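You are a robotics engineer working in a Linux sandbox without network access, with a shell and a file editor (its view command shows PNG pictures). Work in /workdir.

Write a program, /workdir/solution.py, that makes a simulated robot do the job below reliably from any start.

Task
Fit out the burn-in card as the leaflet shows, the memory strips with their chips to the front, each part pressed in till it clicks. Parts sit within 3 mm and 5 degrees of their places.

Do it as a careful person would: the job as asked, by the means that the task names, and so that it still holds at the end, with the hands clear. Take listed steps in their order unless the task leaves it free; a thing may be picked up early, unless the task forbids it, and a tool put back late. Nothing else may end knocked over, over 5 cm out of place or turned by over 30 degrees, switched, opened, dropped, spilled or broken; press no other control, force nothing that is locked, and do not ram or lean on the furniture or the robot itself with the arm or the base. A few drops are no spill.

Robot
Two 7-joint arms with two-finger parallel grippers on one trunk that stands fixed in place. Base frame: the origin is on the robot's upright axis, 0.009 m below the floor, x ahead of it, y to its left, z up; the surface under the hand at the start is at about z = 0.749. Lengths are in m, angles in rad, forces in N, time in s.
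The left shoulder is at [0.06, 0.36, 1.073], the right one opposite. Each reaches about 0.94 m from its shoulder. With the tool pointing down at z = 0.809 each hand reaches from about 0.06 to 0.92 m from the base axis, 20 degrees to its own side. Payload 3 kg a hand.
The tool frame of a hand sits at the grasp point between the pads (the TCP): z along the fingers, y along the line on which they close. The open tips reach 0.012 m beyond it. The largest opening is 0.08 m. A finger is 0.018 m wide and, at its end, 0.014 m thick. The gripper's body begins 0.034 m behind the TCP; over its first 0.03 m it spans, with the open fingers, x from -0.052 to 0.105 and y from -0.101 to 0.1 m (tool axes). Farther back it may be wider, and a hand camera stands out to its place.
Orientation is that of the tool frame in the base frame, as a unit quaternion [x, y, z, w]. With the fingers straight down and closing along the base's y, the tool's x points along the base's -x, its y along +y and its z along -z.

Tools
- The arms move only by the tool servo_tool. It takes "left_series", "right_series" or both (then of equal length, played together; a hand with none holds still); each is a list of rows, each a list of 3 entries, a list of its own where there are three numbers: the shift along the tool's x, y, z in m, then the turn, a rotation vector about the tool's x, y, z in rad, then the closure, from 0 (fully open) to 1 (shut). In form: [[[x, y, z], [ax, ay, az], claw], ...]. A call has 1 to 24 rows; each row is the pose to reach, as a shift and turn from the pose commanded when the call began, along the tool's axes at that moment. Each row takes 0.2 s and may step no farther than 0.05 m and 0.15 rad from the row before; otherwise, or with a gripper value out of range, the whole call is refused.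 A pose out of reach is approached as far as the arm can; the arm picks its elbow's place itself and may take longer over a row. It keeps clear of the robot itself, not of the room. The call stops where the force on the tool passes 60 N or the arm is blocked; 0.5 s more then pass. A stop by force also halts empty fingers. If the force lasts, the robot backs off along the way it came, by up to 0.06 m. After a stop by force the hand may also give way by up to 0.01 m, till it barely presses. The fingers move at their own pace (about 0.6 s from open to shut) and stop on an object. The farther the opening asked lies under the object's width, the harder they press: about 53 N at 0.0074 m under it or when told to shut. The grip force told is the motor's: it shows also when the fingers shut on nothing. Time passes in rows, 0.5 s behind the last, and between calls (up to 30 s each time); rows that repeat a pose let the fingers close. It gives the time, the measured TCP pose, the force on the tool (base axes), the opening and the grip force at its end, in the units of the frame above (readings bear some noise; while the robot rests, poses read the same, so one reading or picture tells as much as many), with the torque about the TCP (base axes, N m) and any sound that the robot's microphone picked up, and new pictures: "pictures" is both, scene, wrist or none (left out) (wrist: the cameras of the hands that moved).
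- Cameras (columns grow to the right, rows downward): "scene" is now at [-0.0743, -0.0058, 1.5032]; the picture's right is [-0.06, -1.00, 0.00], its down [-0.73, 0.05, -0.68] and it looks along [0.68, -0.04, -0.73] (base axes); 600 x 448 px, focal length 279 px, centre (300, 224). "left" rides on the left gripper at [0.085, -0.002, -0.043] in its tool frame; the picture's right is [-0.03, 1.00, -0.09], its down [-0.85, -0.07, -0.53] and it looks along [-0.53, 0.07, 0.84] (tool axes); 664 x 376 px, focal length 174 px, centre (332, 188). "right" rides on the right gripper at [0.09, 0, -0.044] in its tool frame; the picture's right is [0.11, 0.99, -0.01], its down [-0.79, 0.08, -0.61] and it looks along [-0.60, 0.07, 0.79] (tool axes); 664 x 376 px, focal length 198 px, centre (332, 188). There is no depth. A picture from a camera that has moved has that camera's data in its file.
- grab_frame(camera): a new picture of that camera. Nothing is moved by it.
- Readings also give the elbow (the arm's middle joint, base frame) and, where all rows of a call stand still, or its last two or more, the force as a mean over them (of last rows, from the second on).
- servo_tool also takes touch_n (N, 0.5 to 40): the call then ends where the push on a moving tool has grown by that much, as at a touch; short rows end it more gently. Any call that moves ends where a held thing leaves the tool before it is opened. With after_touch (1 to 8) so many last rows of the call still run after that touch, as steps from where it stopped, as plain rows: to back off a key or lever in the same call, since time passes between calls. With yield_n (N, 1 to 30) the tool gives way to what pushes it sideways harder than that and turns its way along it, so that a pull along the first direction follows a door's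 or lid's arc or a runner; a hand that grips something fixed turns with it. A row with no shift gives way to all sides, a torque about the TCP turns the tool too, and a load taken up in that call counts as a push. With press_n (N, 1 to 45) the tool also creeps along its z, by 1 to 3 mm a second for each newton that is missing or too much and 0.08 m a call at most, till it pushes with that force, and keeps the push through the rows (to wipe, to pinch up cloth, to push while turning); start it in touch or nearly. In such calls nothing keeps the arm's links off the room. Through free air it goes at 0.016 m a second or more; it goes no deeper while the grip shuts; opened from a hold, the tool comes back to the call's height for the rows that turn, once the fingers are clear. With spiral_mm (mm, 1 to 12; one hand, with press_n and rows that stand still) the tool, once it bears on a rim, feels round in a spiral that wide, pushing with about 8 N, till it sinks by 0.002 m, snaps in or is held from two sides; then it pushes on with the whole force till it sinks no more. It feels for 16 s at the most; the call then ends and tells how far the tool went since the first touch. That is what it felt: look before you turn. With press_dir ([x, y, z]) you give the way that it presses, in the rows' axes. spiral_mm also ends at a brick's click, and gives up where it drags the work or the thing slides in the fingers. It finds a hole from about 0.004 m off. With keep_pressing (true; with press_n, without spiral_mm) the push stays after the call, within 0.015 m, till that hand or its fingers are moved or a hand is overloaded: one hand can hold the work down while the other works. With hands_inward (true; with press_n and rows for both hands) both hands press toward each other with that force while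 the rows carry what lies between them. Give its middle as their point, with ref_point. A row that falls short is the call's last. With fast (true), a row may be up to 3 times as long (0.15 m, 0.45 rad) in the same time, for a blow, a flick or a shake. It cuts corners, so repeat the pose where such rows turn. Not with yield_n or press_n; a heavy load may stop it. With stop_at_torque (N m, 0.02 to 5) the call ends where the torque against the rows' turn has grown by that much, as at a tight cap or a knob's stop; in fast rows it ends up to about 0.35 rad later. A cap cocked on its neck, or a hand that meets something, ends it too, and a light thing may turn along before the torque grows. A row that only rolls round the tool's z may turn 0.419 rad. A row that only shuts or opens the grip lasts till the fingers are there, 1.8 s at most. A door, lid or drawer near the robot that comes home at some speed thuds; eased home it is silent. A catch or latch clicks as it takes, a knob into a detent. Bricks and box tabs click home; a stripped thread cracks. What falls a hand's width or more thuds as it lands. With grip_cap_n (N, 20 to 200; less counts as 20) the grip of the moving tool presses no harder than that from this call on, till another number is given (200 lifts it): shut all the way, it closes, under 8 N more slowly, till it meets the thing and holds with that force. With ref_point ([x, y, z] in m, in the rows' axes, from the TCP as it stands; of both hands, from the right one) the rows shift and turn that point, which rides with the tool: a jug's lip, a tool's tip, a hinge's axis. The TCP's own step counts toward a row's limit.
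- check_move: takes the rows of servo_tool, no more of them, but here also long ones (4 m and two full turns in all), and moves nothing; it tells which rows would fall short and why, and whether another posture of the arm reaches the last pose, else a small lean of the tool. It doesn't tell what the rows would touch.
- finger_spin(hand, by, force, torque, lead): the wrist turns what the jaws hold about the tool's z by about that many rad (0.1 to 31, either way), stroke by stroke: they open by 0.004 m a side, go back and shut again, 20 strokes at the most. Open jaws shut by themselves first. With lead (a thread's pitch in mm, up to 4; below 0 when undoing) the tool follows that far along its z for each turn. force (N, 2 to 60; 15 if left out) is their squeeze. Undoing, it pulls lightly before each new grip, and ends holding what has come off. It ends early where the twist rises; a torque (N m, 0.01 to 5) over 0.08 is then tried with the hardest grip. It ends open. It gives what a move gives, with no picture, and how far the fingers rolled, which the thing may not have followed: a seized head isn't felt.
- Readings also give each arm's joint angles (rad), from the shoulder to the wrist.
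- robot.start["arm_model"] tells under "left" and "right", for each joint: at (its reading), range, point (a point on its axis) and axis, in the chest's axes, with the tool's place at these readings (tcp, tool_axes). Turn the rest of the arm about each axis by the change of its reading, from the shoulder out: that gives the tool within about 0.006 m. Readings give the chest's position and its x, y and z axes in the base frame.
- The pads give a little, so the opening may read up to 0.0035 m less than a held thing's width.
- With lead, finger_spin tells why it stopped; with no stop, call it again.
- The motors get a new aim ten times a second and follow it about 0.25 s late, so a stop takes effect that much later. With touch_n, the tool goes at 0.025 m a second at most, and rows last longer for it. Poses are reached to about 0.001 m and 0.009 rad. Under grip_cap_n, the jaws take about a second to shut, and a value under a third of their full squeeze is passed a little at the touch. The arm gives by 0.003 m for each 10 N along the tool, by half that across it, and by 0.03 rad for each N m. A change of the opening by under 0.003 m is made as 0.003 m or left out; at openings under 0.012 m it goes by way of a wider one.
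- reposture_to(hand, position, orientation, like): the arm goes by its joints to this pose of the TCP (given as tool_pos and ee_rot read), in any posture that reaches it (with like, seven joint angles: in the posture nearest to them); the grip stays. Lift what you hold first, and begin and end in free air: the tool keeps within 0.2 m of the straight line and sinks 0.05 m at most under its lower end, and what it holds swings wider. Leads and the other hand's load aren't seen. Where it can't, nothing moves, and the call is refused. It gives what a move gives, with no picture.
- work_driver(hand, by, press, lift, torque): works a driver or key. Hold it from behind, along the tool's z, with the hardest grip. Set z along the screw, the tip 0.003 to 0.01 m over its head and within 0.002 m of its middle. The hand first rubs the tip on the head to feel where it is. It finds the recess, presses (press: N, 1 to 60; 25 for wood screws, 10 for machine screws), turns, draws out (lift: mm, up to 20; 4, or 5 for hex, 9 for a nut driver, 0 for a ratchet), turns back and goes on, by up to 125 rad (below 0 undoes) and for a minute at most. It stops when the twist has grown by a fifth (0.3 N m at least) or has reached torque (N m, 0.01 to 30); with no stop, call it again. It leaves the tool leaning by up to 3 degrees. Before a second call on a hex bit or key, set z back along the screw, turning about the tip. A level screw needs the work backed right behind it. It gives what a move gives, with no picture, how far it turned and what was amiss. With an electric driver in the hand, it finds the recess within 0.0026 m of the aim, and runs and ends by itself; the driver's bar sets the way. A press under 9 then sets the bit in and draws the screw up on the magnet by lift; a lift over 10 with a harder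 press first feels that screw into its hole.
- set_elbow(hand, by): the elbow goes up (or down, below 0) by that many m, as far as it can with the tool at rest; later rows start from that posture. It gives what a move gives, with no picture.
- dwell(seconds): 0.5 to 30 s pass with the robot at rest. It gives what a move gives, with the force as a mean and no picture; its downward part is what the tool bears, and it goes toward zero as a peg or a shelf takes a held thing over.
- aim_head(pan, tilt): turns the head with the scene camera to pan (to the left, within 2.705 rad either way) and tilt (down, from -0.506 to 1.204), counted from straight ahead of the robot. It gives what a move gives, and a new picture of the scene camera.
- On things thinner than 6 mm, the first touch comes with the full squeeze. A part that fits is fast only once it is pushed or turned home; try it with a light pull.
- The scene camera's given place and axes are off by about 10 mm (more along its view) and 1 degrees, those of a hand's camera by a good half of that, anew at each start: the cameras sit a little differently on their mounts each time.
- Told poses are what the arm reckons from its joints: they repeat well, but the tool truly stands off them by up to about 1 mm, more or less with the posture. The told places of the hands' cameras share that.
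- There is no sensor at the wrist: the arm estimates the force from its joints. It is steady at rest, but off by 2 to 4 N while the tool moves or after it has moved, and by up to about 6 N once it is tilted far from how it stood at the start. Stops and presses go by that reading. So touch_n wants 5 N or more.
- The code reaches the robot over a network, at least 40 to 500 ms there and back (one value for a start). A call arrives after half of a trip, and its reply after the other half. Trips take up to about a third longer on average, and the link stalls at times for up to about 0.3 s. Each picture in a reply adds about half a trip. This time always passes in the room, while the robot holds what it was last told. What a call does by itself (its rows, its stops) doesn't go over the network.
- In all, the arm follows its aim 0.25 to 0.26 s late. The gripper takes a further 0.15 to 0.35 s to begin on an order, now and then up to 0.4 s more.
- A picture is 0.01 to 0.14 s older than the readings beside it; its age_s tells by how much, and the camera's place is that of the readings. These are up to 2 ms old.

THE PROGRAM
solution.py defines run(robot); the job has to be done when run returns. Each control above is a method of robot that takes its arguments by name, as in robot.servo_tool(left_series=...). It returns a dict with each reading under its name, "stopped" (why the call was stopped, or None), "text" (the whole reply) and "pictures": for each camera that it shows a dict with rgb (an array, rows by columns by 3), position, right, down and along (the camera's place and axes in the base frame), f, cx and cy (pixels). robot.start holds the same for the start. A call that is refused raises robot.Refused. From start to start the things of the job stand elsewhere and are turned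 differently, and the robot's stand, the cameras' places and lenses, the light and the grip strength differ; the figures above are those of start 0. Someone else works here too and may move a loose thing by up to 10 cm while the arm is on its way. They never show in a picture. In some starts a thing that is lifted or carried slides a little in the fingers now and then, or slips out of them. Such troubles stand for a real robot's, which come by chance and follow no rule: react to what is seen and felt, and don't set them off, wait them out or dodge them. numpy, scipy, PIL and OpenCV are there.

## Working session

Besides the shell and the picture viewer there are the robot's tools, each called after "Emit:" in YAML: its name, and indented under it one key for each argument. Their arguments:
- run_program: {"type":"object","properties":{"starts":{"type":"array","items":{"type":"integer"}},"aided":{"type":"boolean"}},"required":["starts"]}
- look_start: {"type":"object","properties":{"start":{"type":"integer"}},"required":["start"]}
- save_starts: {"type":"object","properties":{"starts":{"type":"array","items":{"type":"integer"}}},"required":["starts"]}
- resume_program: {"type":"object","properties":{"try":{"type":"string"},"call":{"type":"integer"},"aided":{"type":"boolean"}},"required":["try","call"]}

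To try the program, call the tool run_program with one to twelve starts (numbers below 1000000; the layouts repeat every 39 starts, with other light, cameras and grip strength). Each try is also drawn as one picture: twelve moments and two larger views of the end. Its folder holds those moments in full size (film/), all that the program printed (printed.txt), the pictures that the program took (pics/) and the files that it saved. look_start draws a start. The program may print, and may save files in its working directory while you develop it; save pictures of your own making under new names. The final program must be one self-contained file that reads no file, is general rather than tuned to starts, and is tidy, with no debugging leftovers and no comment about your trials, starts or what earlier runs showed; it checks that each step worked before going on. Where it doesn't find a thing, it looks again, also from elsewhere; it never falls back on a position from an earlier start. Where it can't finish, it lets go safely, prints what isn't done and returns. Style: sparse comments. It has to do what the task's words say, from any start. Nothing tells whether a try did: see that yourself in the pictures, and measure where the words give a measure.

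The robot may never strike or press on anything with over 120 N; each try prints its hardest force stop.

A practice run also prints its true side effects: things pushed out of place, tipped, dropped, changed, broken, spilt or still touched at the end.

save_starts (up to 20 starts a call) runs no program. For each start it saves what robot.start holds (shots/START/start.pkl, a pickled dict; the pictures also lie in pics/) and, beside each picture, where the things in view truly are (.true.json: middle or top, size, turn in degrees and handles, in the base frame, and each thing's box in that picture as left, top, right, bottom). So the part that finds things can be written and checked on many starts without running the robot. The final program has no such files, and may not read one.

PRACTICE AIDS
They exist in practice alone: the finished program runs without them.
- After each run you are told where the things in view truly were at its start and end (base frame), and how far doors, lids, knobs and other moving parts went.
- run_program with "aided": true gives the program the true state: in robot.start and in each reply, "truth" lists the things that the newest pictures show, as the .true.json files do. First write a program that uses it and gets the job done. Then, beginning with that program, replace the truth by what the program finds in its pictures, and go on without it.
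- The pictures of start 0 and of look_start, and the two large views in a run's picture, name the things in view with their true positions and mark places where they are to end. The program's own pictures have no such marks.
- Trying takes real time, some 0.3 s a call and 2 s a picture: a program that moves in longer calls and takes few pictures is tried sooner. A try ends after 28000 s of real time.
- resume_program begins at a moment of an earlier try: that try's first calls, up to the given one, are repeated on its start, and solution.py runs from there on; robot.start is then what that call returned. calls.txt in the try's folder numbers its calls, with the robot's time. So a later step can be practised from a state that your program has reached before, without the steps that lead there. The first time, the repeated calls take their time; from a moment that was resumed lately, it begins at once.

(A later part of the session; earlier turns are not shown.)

```bash
cd /workdir && wc -l src/*.py dev/*.py && cat build.sh && cat src/10_geometry.py src/20_models.py
```

```text
   183 src/10_geometry.py
    77 src/20_models.py
   111 src/30_camera.py
    75 src/35_card.py
    78 src/38_room.py
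   256 src/40_parts.py
   169 src/45_bench.py
   264 src/50_arm.py
   536 src/60_job.py
    75 dev/collect.py
    27 dev/dims.py
    10 dev/ed.py
    22 dev/fitcard.py
    32 dev/fitparts.py
    84 dev/geo0.py
    14 dev/hm.py
    66 dev/lib.py
    18 dev/lp.py
     9 dev/map.py
    21 dev/ps.py
    12 dev/q.py
    18 dev/recal.py
    15 dev/sim.py
    34 dev/st.py
    24 dev/stiff.py
     9 dev/t.py
     9 dev/t2.py
    43 dev/wrap.py
  2291 total
cd /workdir; cat src/*.py dev/wrap.py > solution.py; [ -n "$1" ] && sed -i "s/^SKIP = ()/SKIP = '$1'/" solution.py; python3 -c "import solution"
"""Fits out the burn-in card. Lengths are in mm, angles in degrees, poses are 4 x 4 matrices."""
import contextlib
import itertools
from collections import namedtuple
from functools import cached_property, lru_cache

import cv2
import numpy as np
from scipy import ndimage
from scipy.spatial import ConvexHull
from scipy.spatial.transform import Rotation

X, Y, Z = np.eye(3)
CORNERS = np.array(list(itertools.product((-1, 1), repeat=3)))
norm = np.linalg.norm
SIGHTS = np.array([v / norm(v) for v in itertools.product(range(-3, 4), repeat=3) if max(np.abs(v)) == 3])


class Trouble(Exception):
    """A step didn't work out."""


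# ---------------------------------------------------------------- geometry

def unit(v):
    return v / (norm(v, axis=-1, keepdims=True) + 1e-12)


def turn(vector):
    return Rotation.from_rotvec(vector, degrees=True).as_matrix()


def turn_of(R):
    return Rotation.from_matrix(R).as_rotvec(degrees=True)


def frame(p=(0, 0, 0), R=np.eye(3)):
    p = np.asarray(p, float)
    T = np.zeros(np.broadcast_shapes(p.shape[:-1], R.shape[:-2]) + (4, 4))
    T[..., :3, :3], T[..., :3, 3], T[..., 3, 3] = R, p, 1
    return T


def inv(T):
    return np.linalg.inv(T)


def apply(T, points):
    return points @ np.swapaxes(T[..., :3, :3], -1, -2) + (T[..., None, :3, 3] if T.ndim > 2 else T[:3, 3])


def shifted(T, by):
    return frame(T[..., :3, 3] + by, T[..., :3, :3])


def nudged(T, x):
    """T shifted by x[:3] and turned about its own origin by x[3:6]."""
    return frame(T[..., :3, 3] + x[..., :3], turn(x[..., 3:6]) @ T[..., :3, :3])


def difference(A, B):
    return np.concatenate([A[..., :3, 3] - B[:3, 3], turn_of(A[..., :3, :3] @ B[:3, :3].T)], -1)


def heading(v):
    return np.degrees(np.arctan2(v[..., 1], v[..., 0]))


def wrap(degrees):
    return (degrees + 180) % 360 - 180


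def angle(a, b, axis):
    return np.degrees(np.arctan2((np.cross(a, b) * axis).sum(-1), (a * b).sum(-1)))


def swing(a, b):
    """The shortest turn from direction a to direction b."""
    axis = np.cross(a, b)
    return unit(axis) * np.degrees(np.arctan2(norm(axis), a @ b))


def tool(azimuth, tilt=0):
    """Tool axes with the camera toward azimuth; a tilt over 0 raises the camera."""
    return turn(Z * azimuth) @ turn(-Y * tilt) @ np.diag([1., -1, -1])


def box(x, y, low, high, width, depth, bevel=0):
    half = np.array([width, depth, high - low]) / 2
    points = np.vstack([CORNERS * (half - bevel * (1 - e)) for e in np.eye(3)]) if bevel else CORNERS * half
    return points + [x, y, (low + high) / 2]


def rod(x, y, low, high, radius):
    a = np.arange(12) * np.pi / 6
    return np.vstack([np.c_[x + radius * np.cos(a), y + radius * np.sin(a), 0 * a + z] for z in (low, high)])


def solve(residuals, x, prior, spread, soft, rounds=3):
    """Robust least squares with x held near prior by spread; gives x and its covariance."""
    for _ in range(rounds):
        r = residuals(x)
        J = np.array([residuals(x + e * .01) - r for e in np.eye(len(x))]).T / .01
        weighted = J.T / (1 + (r / soft) ** 2)
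        cov = inv(weighted @ J + np.diag(np.power(spread, -2.)))
        x = x - cov @ (weighted @ r + (x - prior) / np.square(spread))
    return x, cov


class Shape:
    """Convex solids, each as (material, corner points), with samples along their edges."""

    def __init__(self, solids, scale=1., spacing=1.5):
        self.solids = [(material, points * scale) for material, points in solids]
        self.materials, self.spacing = sorted({material for material, _ in solids}), spacing
        self.hulls = [ConvexHull(points) for _, points in self.solids]
        self.corners = np.vstack([points for _, points in self.solids])
        planes = [np.unique(hull.equations.round(5), axis=0) for hull in self.hulls]
        self.planes = np.vstack(planes)
        self.first = np.cumsum([0] + [len(p) for p in planes])[:-1]
        rows = []
        for (material, points), hull in zip(self.solids, self.hulls):
            for face, side in itertools.product(range(0 if material in FAINT else hull.nsimplex), range(3)):
                other = hull.neighbors[face, side]
                n1, n2 = hull.equations[[face, other], :3]
                if other < face or n1 @ n2 > .999:
                    continue
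                a, b = points[np.delete(hull.simplices[face], side)]
                count = int(norm(b - a) / spacing + .3)
                rows += [[*(a + (b - a) * (k + .5) / count), *unit(b - a), *n1, *n2, material in BY_HUE]
                         for k in range(count)]
        self.edge, self.along, self.n1, self.n2, by_hue = np.split(np.reshape(rows, (-1, 13)), [3, 6, 9, 12], 1)
        self.by_hue = by_hue[:, 0] > 0

    def depth(self, points):
        """How deep each point lies in each solid."""
        return -np.maximum.reduceat(points @ self.planes[:, :3].T + self.planes[:, 3], self.first, 1)

    def hides(self, points, eye):
        a = points @ self.planes[:, :3].T + self.planes[:, 3] + .02
        b = self.planes[:, :3] @ eye + self.planes[:, 3] + .02
        t = a / (a - b + 1e-12)
        enter = np.maximum.reduceat(np.where(b < a, t, 0), self.first, 1)
        leave = np.minimum.reduceat(np.where(b >= a, t, 1), self.first, 1)
        return (np.maximum(enter, 0) < leave).any(1)

    def visible_edges(self, eye):
        sight = unit(eye - self.edge)
        a, b = (sight * self.n1).sum(1), (sight * self.n2).sum(1)
        crease = ~self.by_hue & (a > .3) & (b > .3) & ((self.n1 * self.n2).sum(1) < .5)
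        k = np.flatnonzero((a * b < 0) | crease)
        return k[~self.hides(self.edge[k], eye)]

    @cached_property
    def aspects(self):
        """Samples of the faces and of the edges, and the area or length that each stands for from each of SIGHTS."""
        random, points, areas, materials = np.random.default_rng(0), [], [], []
        density = 2500 / sum(hull.area for hull in self.hulls)
        for (material, corners), hull in zip(self.solids, self.hulls):
            for (a, b, c), plane in zip(corners[hull.simplices], hull.equations):
                area = norm(np.cross(b - a, c - a)) / 2
                count = int(area * density) + 1
                points += list(random.dirichlet([1, 1, 1], count) @ [a, b, c])
                areas += [plane[:3] * area / count] * count
                materials += [self.materials.index(material)] * count
        points, materials = np.array(points), np.array(materials)
        seen = np.maximum(SIGHTS @ np.transpose(areas), 0) * [~self.hides(points, sight * 500) for sight in SIGHTS]
        faces, face_weights = thin_out(np.c_[points, materials * 1e3], seen, 150)
        seen = np.array([np.bincount(self.visible_edges(sight * 500), minlength=len(self.edge)) for sight in SIGHTS])
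        edges, edge_weights = thin_out(np.c_[self.edge, abs(self.along) * 1e3], seen * self.spacing, 110)
        return points[faces], materials[faces], face_weights, self.edge[edges], self.along[edges], edge_weights


def thin_out(points, weights, count):
    """Evenly spread picks among the points, each with the weights of the points nearest to it."""
    used = weights.astype(bool).mean(0) > .03
    picks, distance, owner = [], np.where(used, np.inf, 0), np.zeros(len(points), int)
    while len(picks) < count and distance.any():
        picks.append(distance.argmax())
        away = norm(points - points[picks[-1]], axis=1)
        owner[away < distance] = len(picks) - 1
        distance = np.minimum(distance, away)
    return picks, ((weights * used) @ np.eye(len(picks))[owner]).astype(np.float32)


# ---------------------------------------------------------------- the things, at their nominal size

COLOURS = {'mat': (110, 138, 165), 'base': (130, 130, 135), 'board': (45, 100, 62), 'slot': (40, 40, 40), 'hole': (85, 85, 85),
           'white': (200, 200, 200), 'jack': (175, 60, 50), 'orange': (220, 120, 48), 'brown': (175, 100, 52),
           'yellow': (225, 190, 48), 'red': (208, 52, 56), 'brass': (210, 170, 65), 'navy': (30, 55, 120),
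           'dark': (52, 52, 54), 'green': (30, 105, 56), 'steel': (150, 150, 150), 'alloy': (135, 150, 165),
           'grey': (145, 148, 158)}
METALS = {'steel', 'alloy', 'brass'}
FAINT = {'base', 'board', 'hole'}
BY_HUE = {'slot', 'brown', 'orange', 'yellow', 'red', 'brass', 'green'}
CHIPS = np.arange(-3.5, 4) * 15.12

# A part's z points away from its socket; its origin is the middle of its body.
MODELS = {
    'strip': [('green', box(0, .7, -15, 15, 132.8, 1.2)), ('white', box(31, 1.3, -2.3, 10.2, 40.5, .2))]
             + [('dark', box(x, -.55, -4.1, 10, 10.4, 1.3)) for x in CHIPS],
    'relay': [('orange', box(0, 0, -11.4, 11.4, 22.8, 16.2, 1.3)), ('dark', box(0, 0, -17.4, -11, 18, 12))],
    'fuse': [('yellow', box(0, 0, -6.1, 3.3, 17.6, 4, .4)), ('yellow', box(0, 0, 3.3, 6.1, 18.6, 4.9, .4))]
            + [('steel', box(x, 0, -12.8, -5.5, 5.3, .8)) for x in (-4.6, 4.6)],
    'flash': [('brown', box(0, 0, -6.9, 6.8, 31, 26.9, 1.4)), ('navy', box(0, 0, -8.8, -6.9, 34, 27.8)),
              ('dark', box(0, 0, -15, -8.8, 26, 18)), ('dark', box(0, 0, 6, 7.05, 19.1, 14.1))]
             + [('steel', box(x, 0, 6, 7.4, 3.7, 18)) for x in (-11.25, 11.25)],
    'sink': [('alloy', box(0, 0, -11, -7, 28, 28))] + [('alloy', box(0, 4.35 * k, -7, 11, 28, 2)) for k in range(-3, 4)],
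    'link': [('red', box(0, 0, -8.9, 8.9, 28.9, 9, 2.1))] + [('brass', rod(x, 0, -18.4, -8.4, 1.75)) for x in (-9.5, 9.5)],
    'holder': [('grey', box(0, 0, 0, 5, 198.3, 105.1)), ('grey', box(-79.4, 26.6, 5, 10, 19.4, 25.4))]
              + [('grey', box(x, 26.6, 5, 10, 25.3, 33.4)) for x in (20.6, 75.4)]
              + [('grey', box(x, -31, 5, 15, 10, 29.7)) for x in (-75, -25)]
              + [('grey', box(x, -31, 5, 12, 7.4, 21.5)) for x in (30, 75)],
}

# The leaflet's steps: part, and the middle of each socket's mouth in the card's frame (z from its board).
STEPS = [('strip', [(-22, y, 8.1) for y in (70, 45, 20, -5)]),
         ('relay', [(83, 60, 7.3)]),
         ('fuse', [(83, 22, 7.8), (83, -5, 7.8)]),
         ('flash', [(-76, -52, 7.3), (-26, -52, 7.3)]),
         ('sink', [(24, -52, 5.9)]),
         ('link', [(77, -36, 9.5), (77, -64, 9.5)])]
BOARD = 13.8
# How far each part goes into its socket, and the size of the body by which it is held.
PLUNGE = {'strip': 6.8, 'relay': 6, 'fuse': 6.5, 'flash': 6.2, 'sink': 3.9, 'link': 9.5}
BODY = {'strip': (132.8, 2.4, 30), 'relay': (22.8, 16.2, 22.8), 'fuse': (18.2, 4.4, 12.1),
        'flash': (31, 26.9, 13.7), 'sink': (28, 28, 22), 'link': (28.9, 9, 17.8)}


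def card_solids():
    solids = [('base', box(0, 0, -BOARD, -1.6, 208, 169)), ('board', box(0, 0, -1.6, 0, 206, 166))]
    sockets = {'strip': ('slot', 139.8, 8.3, None), 'relay': ('white', 25, 19, (19, 13)),
               'fuse': ('white', 21.4, 8.2, None), 'flash': ('white', 33, 25, (27, 19)), 'sink': ('slot', 34.6, 34.6, None)}
    latch = box(0, 0, 0, 21.8, 4.3, 7.3)
    for kind, mouths in STEPS:
        for x, y, z in mouths:
            if kind == 'link':
                solids += [('jack', rod(x + side * 9.5, y, 0, z, 6.1)) for side in (-1, 1)]
                continue
            material, width, depth, hole = sockets[kind]
            solids.append((material, box(x, y, 0, z, width, depth)))
            if hole:
                solids.append(('hole', box(x, y, z, z + .01, *hole)))
            if kind == 'strip':
                solids += [('white', apply(frame([x + side * 70, y, -1.6], turn(Y * side * 10.6)), latch))
                           for side in (-1, 1)]
    return solids


def hand_solids(gap):
    """The hand in its tool frame; the last four solids are the fingers."""
    solids = [np.vstack([box(0, 0, -35, -34, 36, 196), box(0, 0, -100, -50, 62, 204)]),
              box(-38, 0, -100, -45.5, 28, 34), rod(0, 0, -220, -100, 56),
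              apply(frame([87, 0, -43], turn(-Y * 34)), box(0, 0, -28, 0, 27, 32)),
              np.vstack([box(30, 0, -95, -78, 1, 24), box(85, 0, -72, -58, 1, 24)])]
    for side in (-1, 1):
        root = box(0, side * (gap / 2 + 8.5), -10, -9, 18, 12)
        solids += [box(0, side * (gap / 2 + 7), -9.5, 12, 18, 14),
                   np.vstack([root, box(0, side * (gap / 2 + 20), -36, -30, 21, 14)])]
    return solids
```

```bash
cd /workdir && cat src/50_arm.py
```

```text
# ---------------------------------------------------------------- the arms

class Arm:
    def __init__(self, job, name, side):
        self.job, self.name, self.side = job, name, side
        self.shoulder = np.array([60, 360 * side, 1073])
        self.home = frame([490, 500 * side, 960], tool(180, 20))
        self.camera, self.offset = Camera(), np.zeros(3)
        self.aim, self.jaws = self.pose, 80
        self.load = self.grip = None

    def read(self, what):
        return np.array(self.job.reply[f'{self.name}_{what}'])

    @property
    def other(self):
        return next(arm for arm in self.job.arms if arm is not self)

    @property
    def pose(self):
        return frame(self.read('tool_pos') * 1000 + self.offset, Rotation.from_quat(self.read('ee_rot')).as_matrix())

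    @property
    def gap(self):
        return float(self.read('opening')) * 1000

    @property
    def is_empty(self):
        return self.gap < .35

    @property
    def elbow_swing(self):
        return abs(np.degrees(self.read('joint angles')[2]))

    @property
    def carried(self):
        return [apply(inv(self.grip), self.load.corners)] if self.load else []

    def posture(self, T):
        """With the elbow up: the wrist's distance from the shoulder, its bend, and its twist from mid-range."""
        z = T[..., :3, 2]
        back = T[..., :3, 3] - 207 * z - self.shoulder
        out = unit(back * [1, 1, 0])
        for _ in range(4):
            wrist = back - 88 * out
            stretch, ahead = norm(wrist, axis=-1, keepdims=True), unit(wrist * [1, 1, 0])
            dip = np.arccos(np.minimum((stretch ** 2 + 47624) / (786 * stretch), 1)) + .21 - np.arcsin(unit(wrist)[..., 2:])
            forearm = ahead * np.cos(dip) - Z * np.sin(dip)
            hinge = unit(np.cross(forearm, z) + .06 * np.cross(Z, ahead))
            out = unit(np.cross(z, hinge))
        return stretch[..., 0], angle(forearm, z, hinge), wrap(45 - self.side * angle(out, -T[..., :3, 0], z))

    def strain(self, T):
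        """0 for an easy pose, over 1 for one that is likely out of reach."""
        stretch, bend, twist = self.posture(T)
        x, y, _ = np.moveaxis(T[..., :3, 3] - 207 * T[..., :3, 2], -1, 0)
        return np.max([0 * bend, (stretch - 670) / 42, (360 - stretch) / 90, (abs(twist) - 120) / 36, (25 - bend) / 45,
                       (330 - x) / 70, (-self.side * y - 130) / 100], 0)

    def coordinates(self, T):
        """Place, lean and azimuth of a tool pose, the azimuth counted the way that the wrist winds."""
        lean = swing(-Z, T[:3, 2])
        rough = heading(T[:3, 3] - 200 * T[:3, 2] - self.shoulder) + 180 + self.side * (self.posture(T)[2] - 45)
        return np.r_[T[:3, 3], lean, rough + wrap(heading(turn(-lean) @ T[:3, 0]) - rough)]

    def line(self, start, goal, step=40):
        a = self.coordinates(start)
        d = self.coordinates(goal) - a
        count = int(max(norm(d[:3]) / step, (norm(d[3:6]) + abs(d[6])) / 7.5)) + 1
        return [frame(c[:3], turn(c[3:6]) @ tool(c[6])) for c in a + np.outer(np.arange(1, count + 1) / count, d)]

    def route(self, goal):
        """Up, across at a height that clears everything, and down."""
        fingers, body = hand_points(round(self.gap))
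        points = np.vstack([fingers[::5], body] + ([skin(self.carried, 8)] if self.load else []))
        level = min(self.aim[2, 3], goal[2, 3])
        while True:
            start, end = (shifted(T, max(level - T[2, 3], 0) * Z) for T in (self.aim, goal))
            depth = self.job.bench.wide.depth(apply(np.array(self.line(start, end, 15)), points)).max() + 8
            if depth < 0 or level > 1080:
                return self.line(self.aim, start) + self.line(start, end) + [end] + self.line(end, goal, 25) + [goal]
            level += depth + 3

    def rows(self, poses):
        rows, v = [], np.zeros(3)
        for D in inv(self.aim) @ np.array(poses):
            short = turn_of(D[:3, :3])
            v = min(short, short - 360 * unit(short), key=lambda w: norm(w - v))
            rows.append([(D[:3, 3] / 1000).tolist(), np.radians(v).tolist(), float(1 - self.jaws / 80)])
        return {f'{self.name}_series': rows}

    def reaches(self, goal):
        path = self.line(self.aim, goal)
        path = path[::-1][::len(path) // 6 + 1][::-1]
        text = self.job.robot.check_move(**self.rows(path + [goal]))['text']
        if 'other arm' in text and (self.other.load or self.other.park()):
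            return bool(self.other.load) or self.reaches(goal)
        if 'short by' in text: log('check', len(path) + 1, np.round(self.posture(goal)), text[:130])  #D
        if 'short by' in text and self.elbow_swing > 70 and self.park():
            return self.reaches(goal)
        return 'short by' not in text

    def play(self, poses, **options):
        """Follows the poses; tells whether the move ended early."""
        for k in range(0, len(poses), 24):
            chunk = poses[k:k + 24]
            reply = self.job.note(self.job.robot.servo_tool(**self.rows(chunk), **options))
            early = bool(reply['stopped']) or 'out of reach' in reply['text']
            if early and not ('touch_n' in options and 'as much as' in str(reply['stopped'])): log('!', self.name, chunk[-1][:3, 3].round(), str(reply['stopped'])[:200], [l[:200] for l in reply['text'].split('\n') if 'out of reach' in l])  #D
            self.aim = self.pose if early else chunk[-1]
            if early:
                return True
        return False

    def go(self, goal, step=40):
        if self.play(self.line(self.aim, goal, step) + [goal]) and not self.is_at(goal):
            raise Trouble('the arm was held up')

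    def is_at(self, goal):
        return norm(difference(self.pose, goal)) < 3

    def travel(self, goal, together=False):
        if not together:
            self.other.park()
        for attempt in range(4):
            if attempt == 2:
                self.park()
            self.play(self.route(goal))
            if self.is_at(goal):
                return
            self.aim = self.pose
        raise Trouble('the arm was held up')

    def park(self):
        """Gets out of the way and brings the elbow back up; tells whether that took a move."""
        if self.is_at(self.home):
            return False
        if self.play(self.route(self.home)):
            self.play(self.route(self.home))
        if self.elbow_swing > 30 or not self.is_at(self.home):
            with contextlib.suppress(self.job.robot.Refused):
                log('  reposture', self.name, self.read('joint angles'))  #D
                self.job.note(self.job.robot.reposture_to(
                    hand=self.name, position=((self.home[:3, 3] - self.offset) / 1000).tolist(),
                    orientation=Rotation.from_matrix(self.home[:3, :3]).as_quat().tolist(),
                    like=[.3 * self.side, .1, 0, 2.3, 0, .4, .3 * self.side]))
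                log('   ->', self.read('joint angles'))  #D
                self.aim = self.pose
        return self.is_at(self.home)

    def visit(self, goal):
        """Goes to a viewpoint if that is in reach; tells whether it got about there."""
        if self.reaches(goal):
            self.other.park()
            self.play(self.route(goal))
        return norm(difference(self.pose, goal)) < 5

    def approach(self, goal):
        """Viewpoints on the way in to the other hand."""
        aside = (goal[:3, :3] @ EYE)[0]
        sides = sorted((-60, 60), key=lambda x: -abs(x - aside))
        return [shifted(goal, [x - aside, 75 * self.side, 5]) for x in sides] + [goal @ frame(-45 * Z)]

    def feel(self, way, step, force=7):
        """Shifts the tool till it meets something; gives the way that is left."""
        goal, rest = shifted(self.aim, way), self.read('ft_force')
        for _ in range(4):
            if not self.play(self.line(self.aim, goal, step), touch_n=force):
                return 0.
            left = (goal - self.pose)[:3, 3] @ unit(way)
            if norm(difference(self.pose, shifted(goal, -left * unit(way)))) < 2:
                self.aim = shifted(goal, -left * unit(way))
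            if (rest - self.read('ft_force')) @ unit(way) > force / 2:
                break
        return left

    def set_jaws(self, gap, **options):
        self.jaws = gap
        self.play([self.aim] * 2, **options)

    def close_on(self, shape, T, width, leeway=4):
        """Grips the part at T; a strip is held only lightly by its edges."""
        edgewise = abs(self.aim[:3, 1] @ T[:3, 2]) > .7
        self.set_jaws(0, grip_cap_n=20 if edgewise else 200)
        log('  closed', round(width, 1), round(self.gap, 1), self.read('grasp_force'), self.read('ft_force'))  #D
        if self.is_empty or not width - leeway < self.gap < width + 2:
            self.let_go(width + SLACK)
            raise Trouble('the fingers missed it')
        self.load, self.grip = shape, centred(inv(T) @ self.pose)

    def let_go(self, gap=None):
        self.load = None
        self.set_jaws(gap or min(self.gap + SLACK + 1, 80))
        self.go(self.aim @ frame(-40 * Z), 10)

    def shoot(self, base=np.eye(4)):
        picture = self.job.robot.grab_frame(camera=self.name)['pictures'][self.name]
        shot, solids = Shot(picture, self.camera, base @ frame(self.offset)), hand_solids(self.gap)
        shot.cover([apply(base @ self.pose, points) for points in solids[:1] + solids[-4:] + self.carried])
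        return shot

    def shoot_other(self):
        """A shot of what the other hand holds, in that hand's frame."""
        shot, gap = self.shoot(inv(self.other.pose)), self.other.gap
        shot.cover([solid for solid in hand_solids(gap)[-4:] if shot.eye[1] * np.sign(solid[0, 1]) > gap / 2])
        return shot

    def shoot_pair(self, baseline):
        first = self.shoot()
        self.play(self.aim @ frame(np.outer((.5, 1, 1), Y * baseline)))
        second = self.shoot()
        return [first, second] if norm(second.eye - first.eye) > .7 * baseline else []

    def views(self, place, distance, wanted, baseline=0):
        """Brings the camera to free viewpoints of the place, one for each wanted direction; None is any new one."""
        bench, random = self.job.bench, self.job.random
        choices = itertools.product(np.arange(0, 360, 20) + random.uniform(0, 20), (-15, 0, 15, 30, 45), (-22, 0, 14, 26), (1, 1.3))
        choices = np.array(list(choices))
        poses = np.array([viewpoint(place, azimuth, tilt, distance * far, down) for azimuth, tilt, down, far in choices])
        eyes = apply(poses, EYE[None])[:, 0]
        sights, strain = unit(eyes - place), np.maximum(self.strain(poses), self.strain(poses @ frame(Y * baseline)))
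        costs = strain / 3 + abs(choices[:, 1]) / 250 + abs(choices[:, 2]) / 130 + choices[:, 3] + abs(self.posture(poses)[2]) / 900
        points = np.vstack([each[::3] for each in hand_points(80)])
        points = np.vstack([points, points + Y * baseline])
        k = np.flatnonzero((strain < .9) & (sights[:, 2] > .62) & bench.in_sight(place, eyes) & (poses[:, 2, 3] > bench.table + 55))
        k, done = k[bench.wide.depth(apply(poses[k], points)).max(1) < -8], []
        while len(k) and len(done) < len(wanted):
            if wanted[len(done)] is None:
                gain = np.min([np.minimum(norm(sights[k] - sight, axis=1) - .4 * n, .6) for n, sight in enumerate(done)], 0)
            else:
                gain = -np.maximum(norm(sights[k] - unit(wanted[len(done)]), axis=1), .15)
            best = k[np.argmax(2 * gain - costs[k])]
            k = k[k != best]
            if self.visit(poses[best]):
                if self.jaws < 80 and not self.load:
                    self.set_jaws(80)
                done.append(sights[best])
                yield

    def look(self, place, distance, count):
        if self.elbow_swing > 60:
            self.park()
        baseline = distance / 5.8
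        wanted = [Z, None, None][:count]
        return [shot for _ in self.views(place, distance, wanted, baseline) for shot in self.shoot_pair(baseline)]


EYE = np.array([87., 0, -43])


def viewpoint(target, azimuth, tilt, distance, down=0):
    """The tool pose from which the hand's camera has the target that many degrees below its middle."""
    R, slant = tool(azimuth, tilt), np.radians(34 + down)
    return frame(target - R @ (EYE + distance * np.array([-np.sin(slant), 0, np.cos(slant)])), R)


def centred(grip):
    """The grip as it is once the fingers have squared and centred the part."""
    axis = np.round(grip[:3, 1])
    if abs(grip[:3, 1]).max() < .97:
        return grip
    return nudged(grip, np.r_[-axis * (grip[:3, 3] @ axis), swing(grip[:3, 1], axis)])
```

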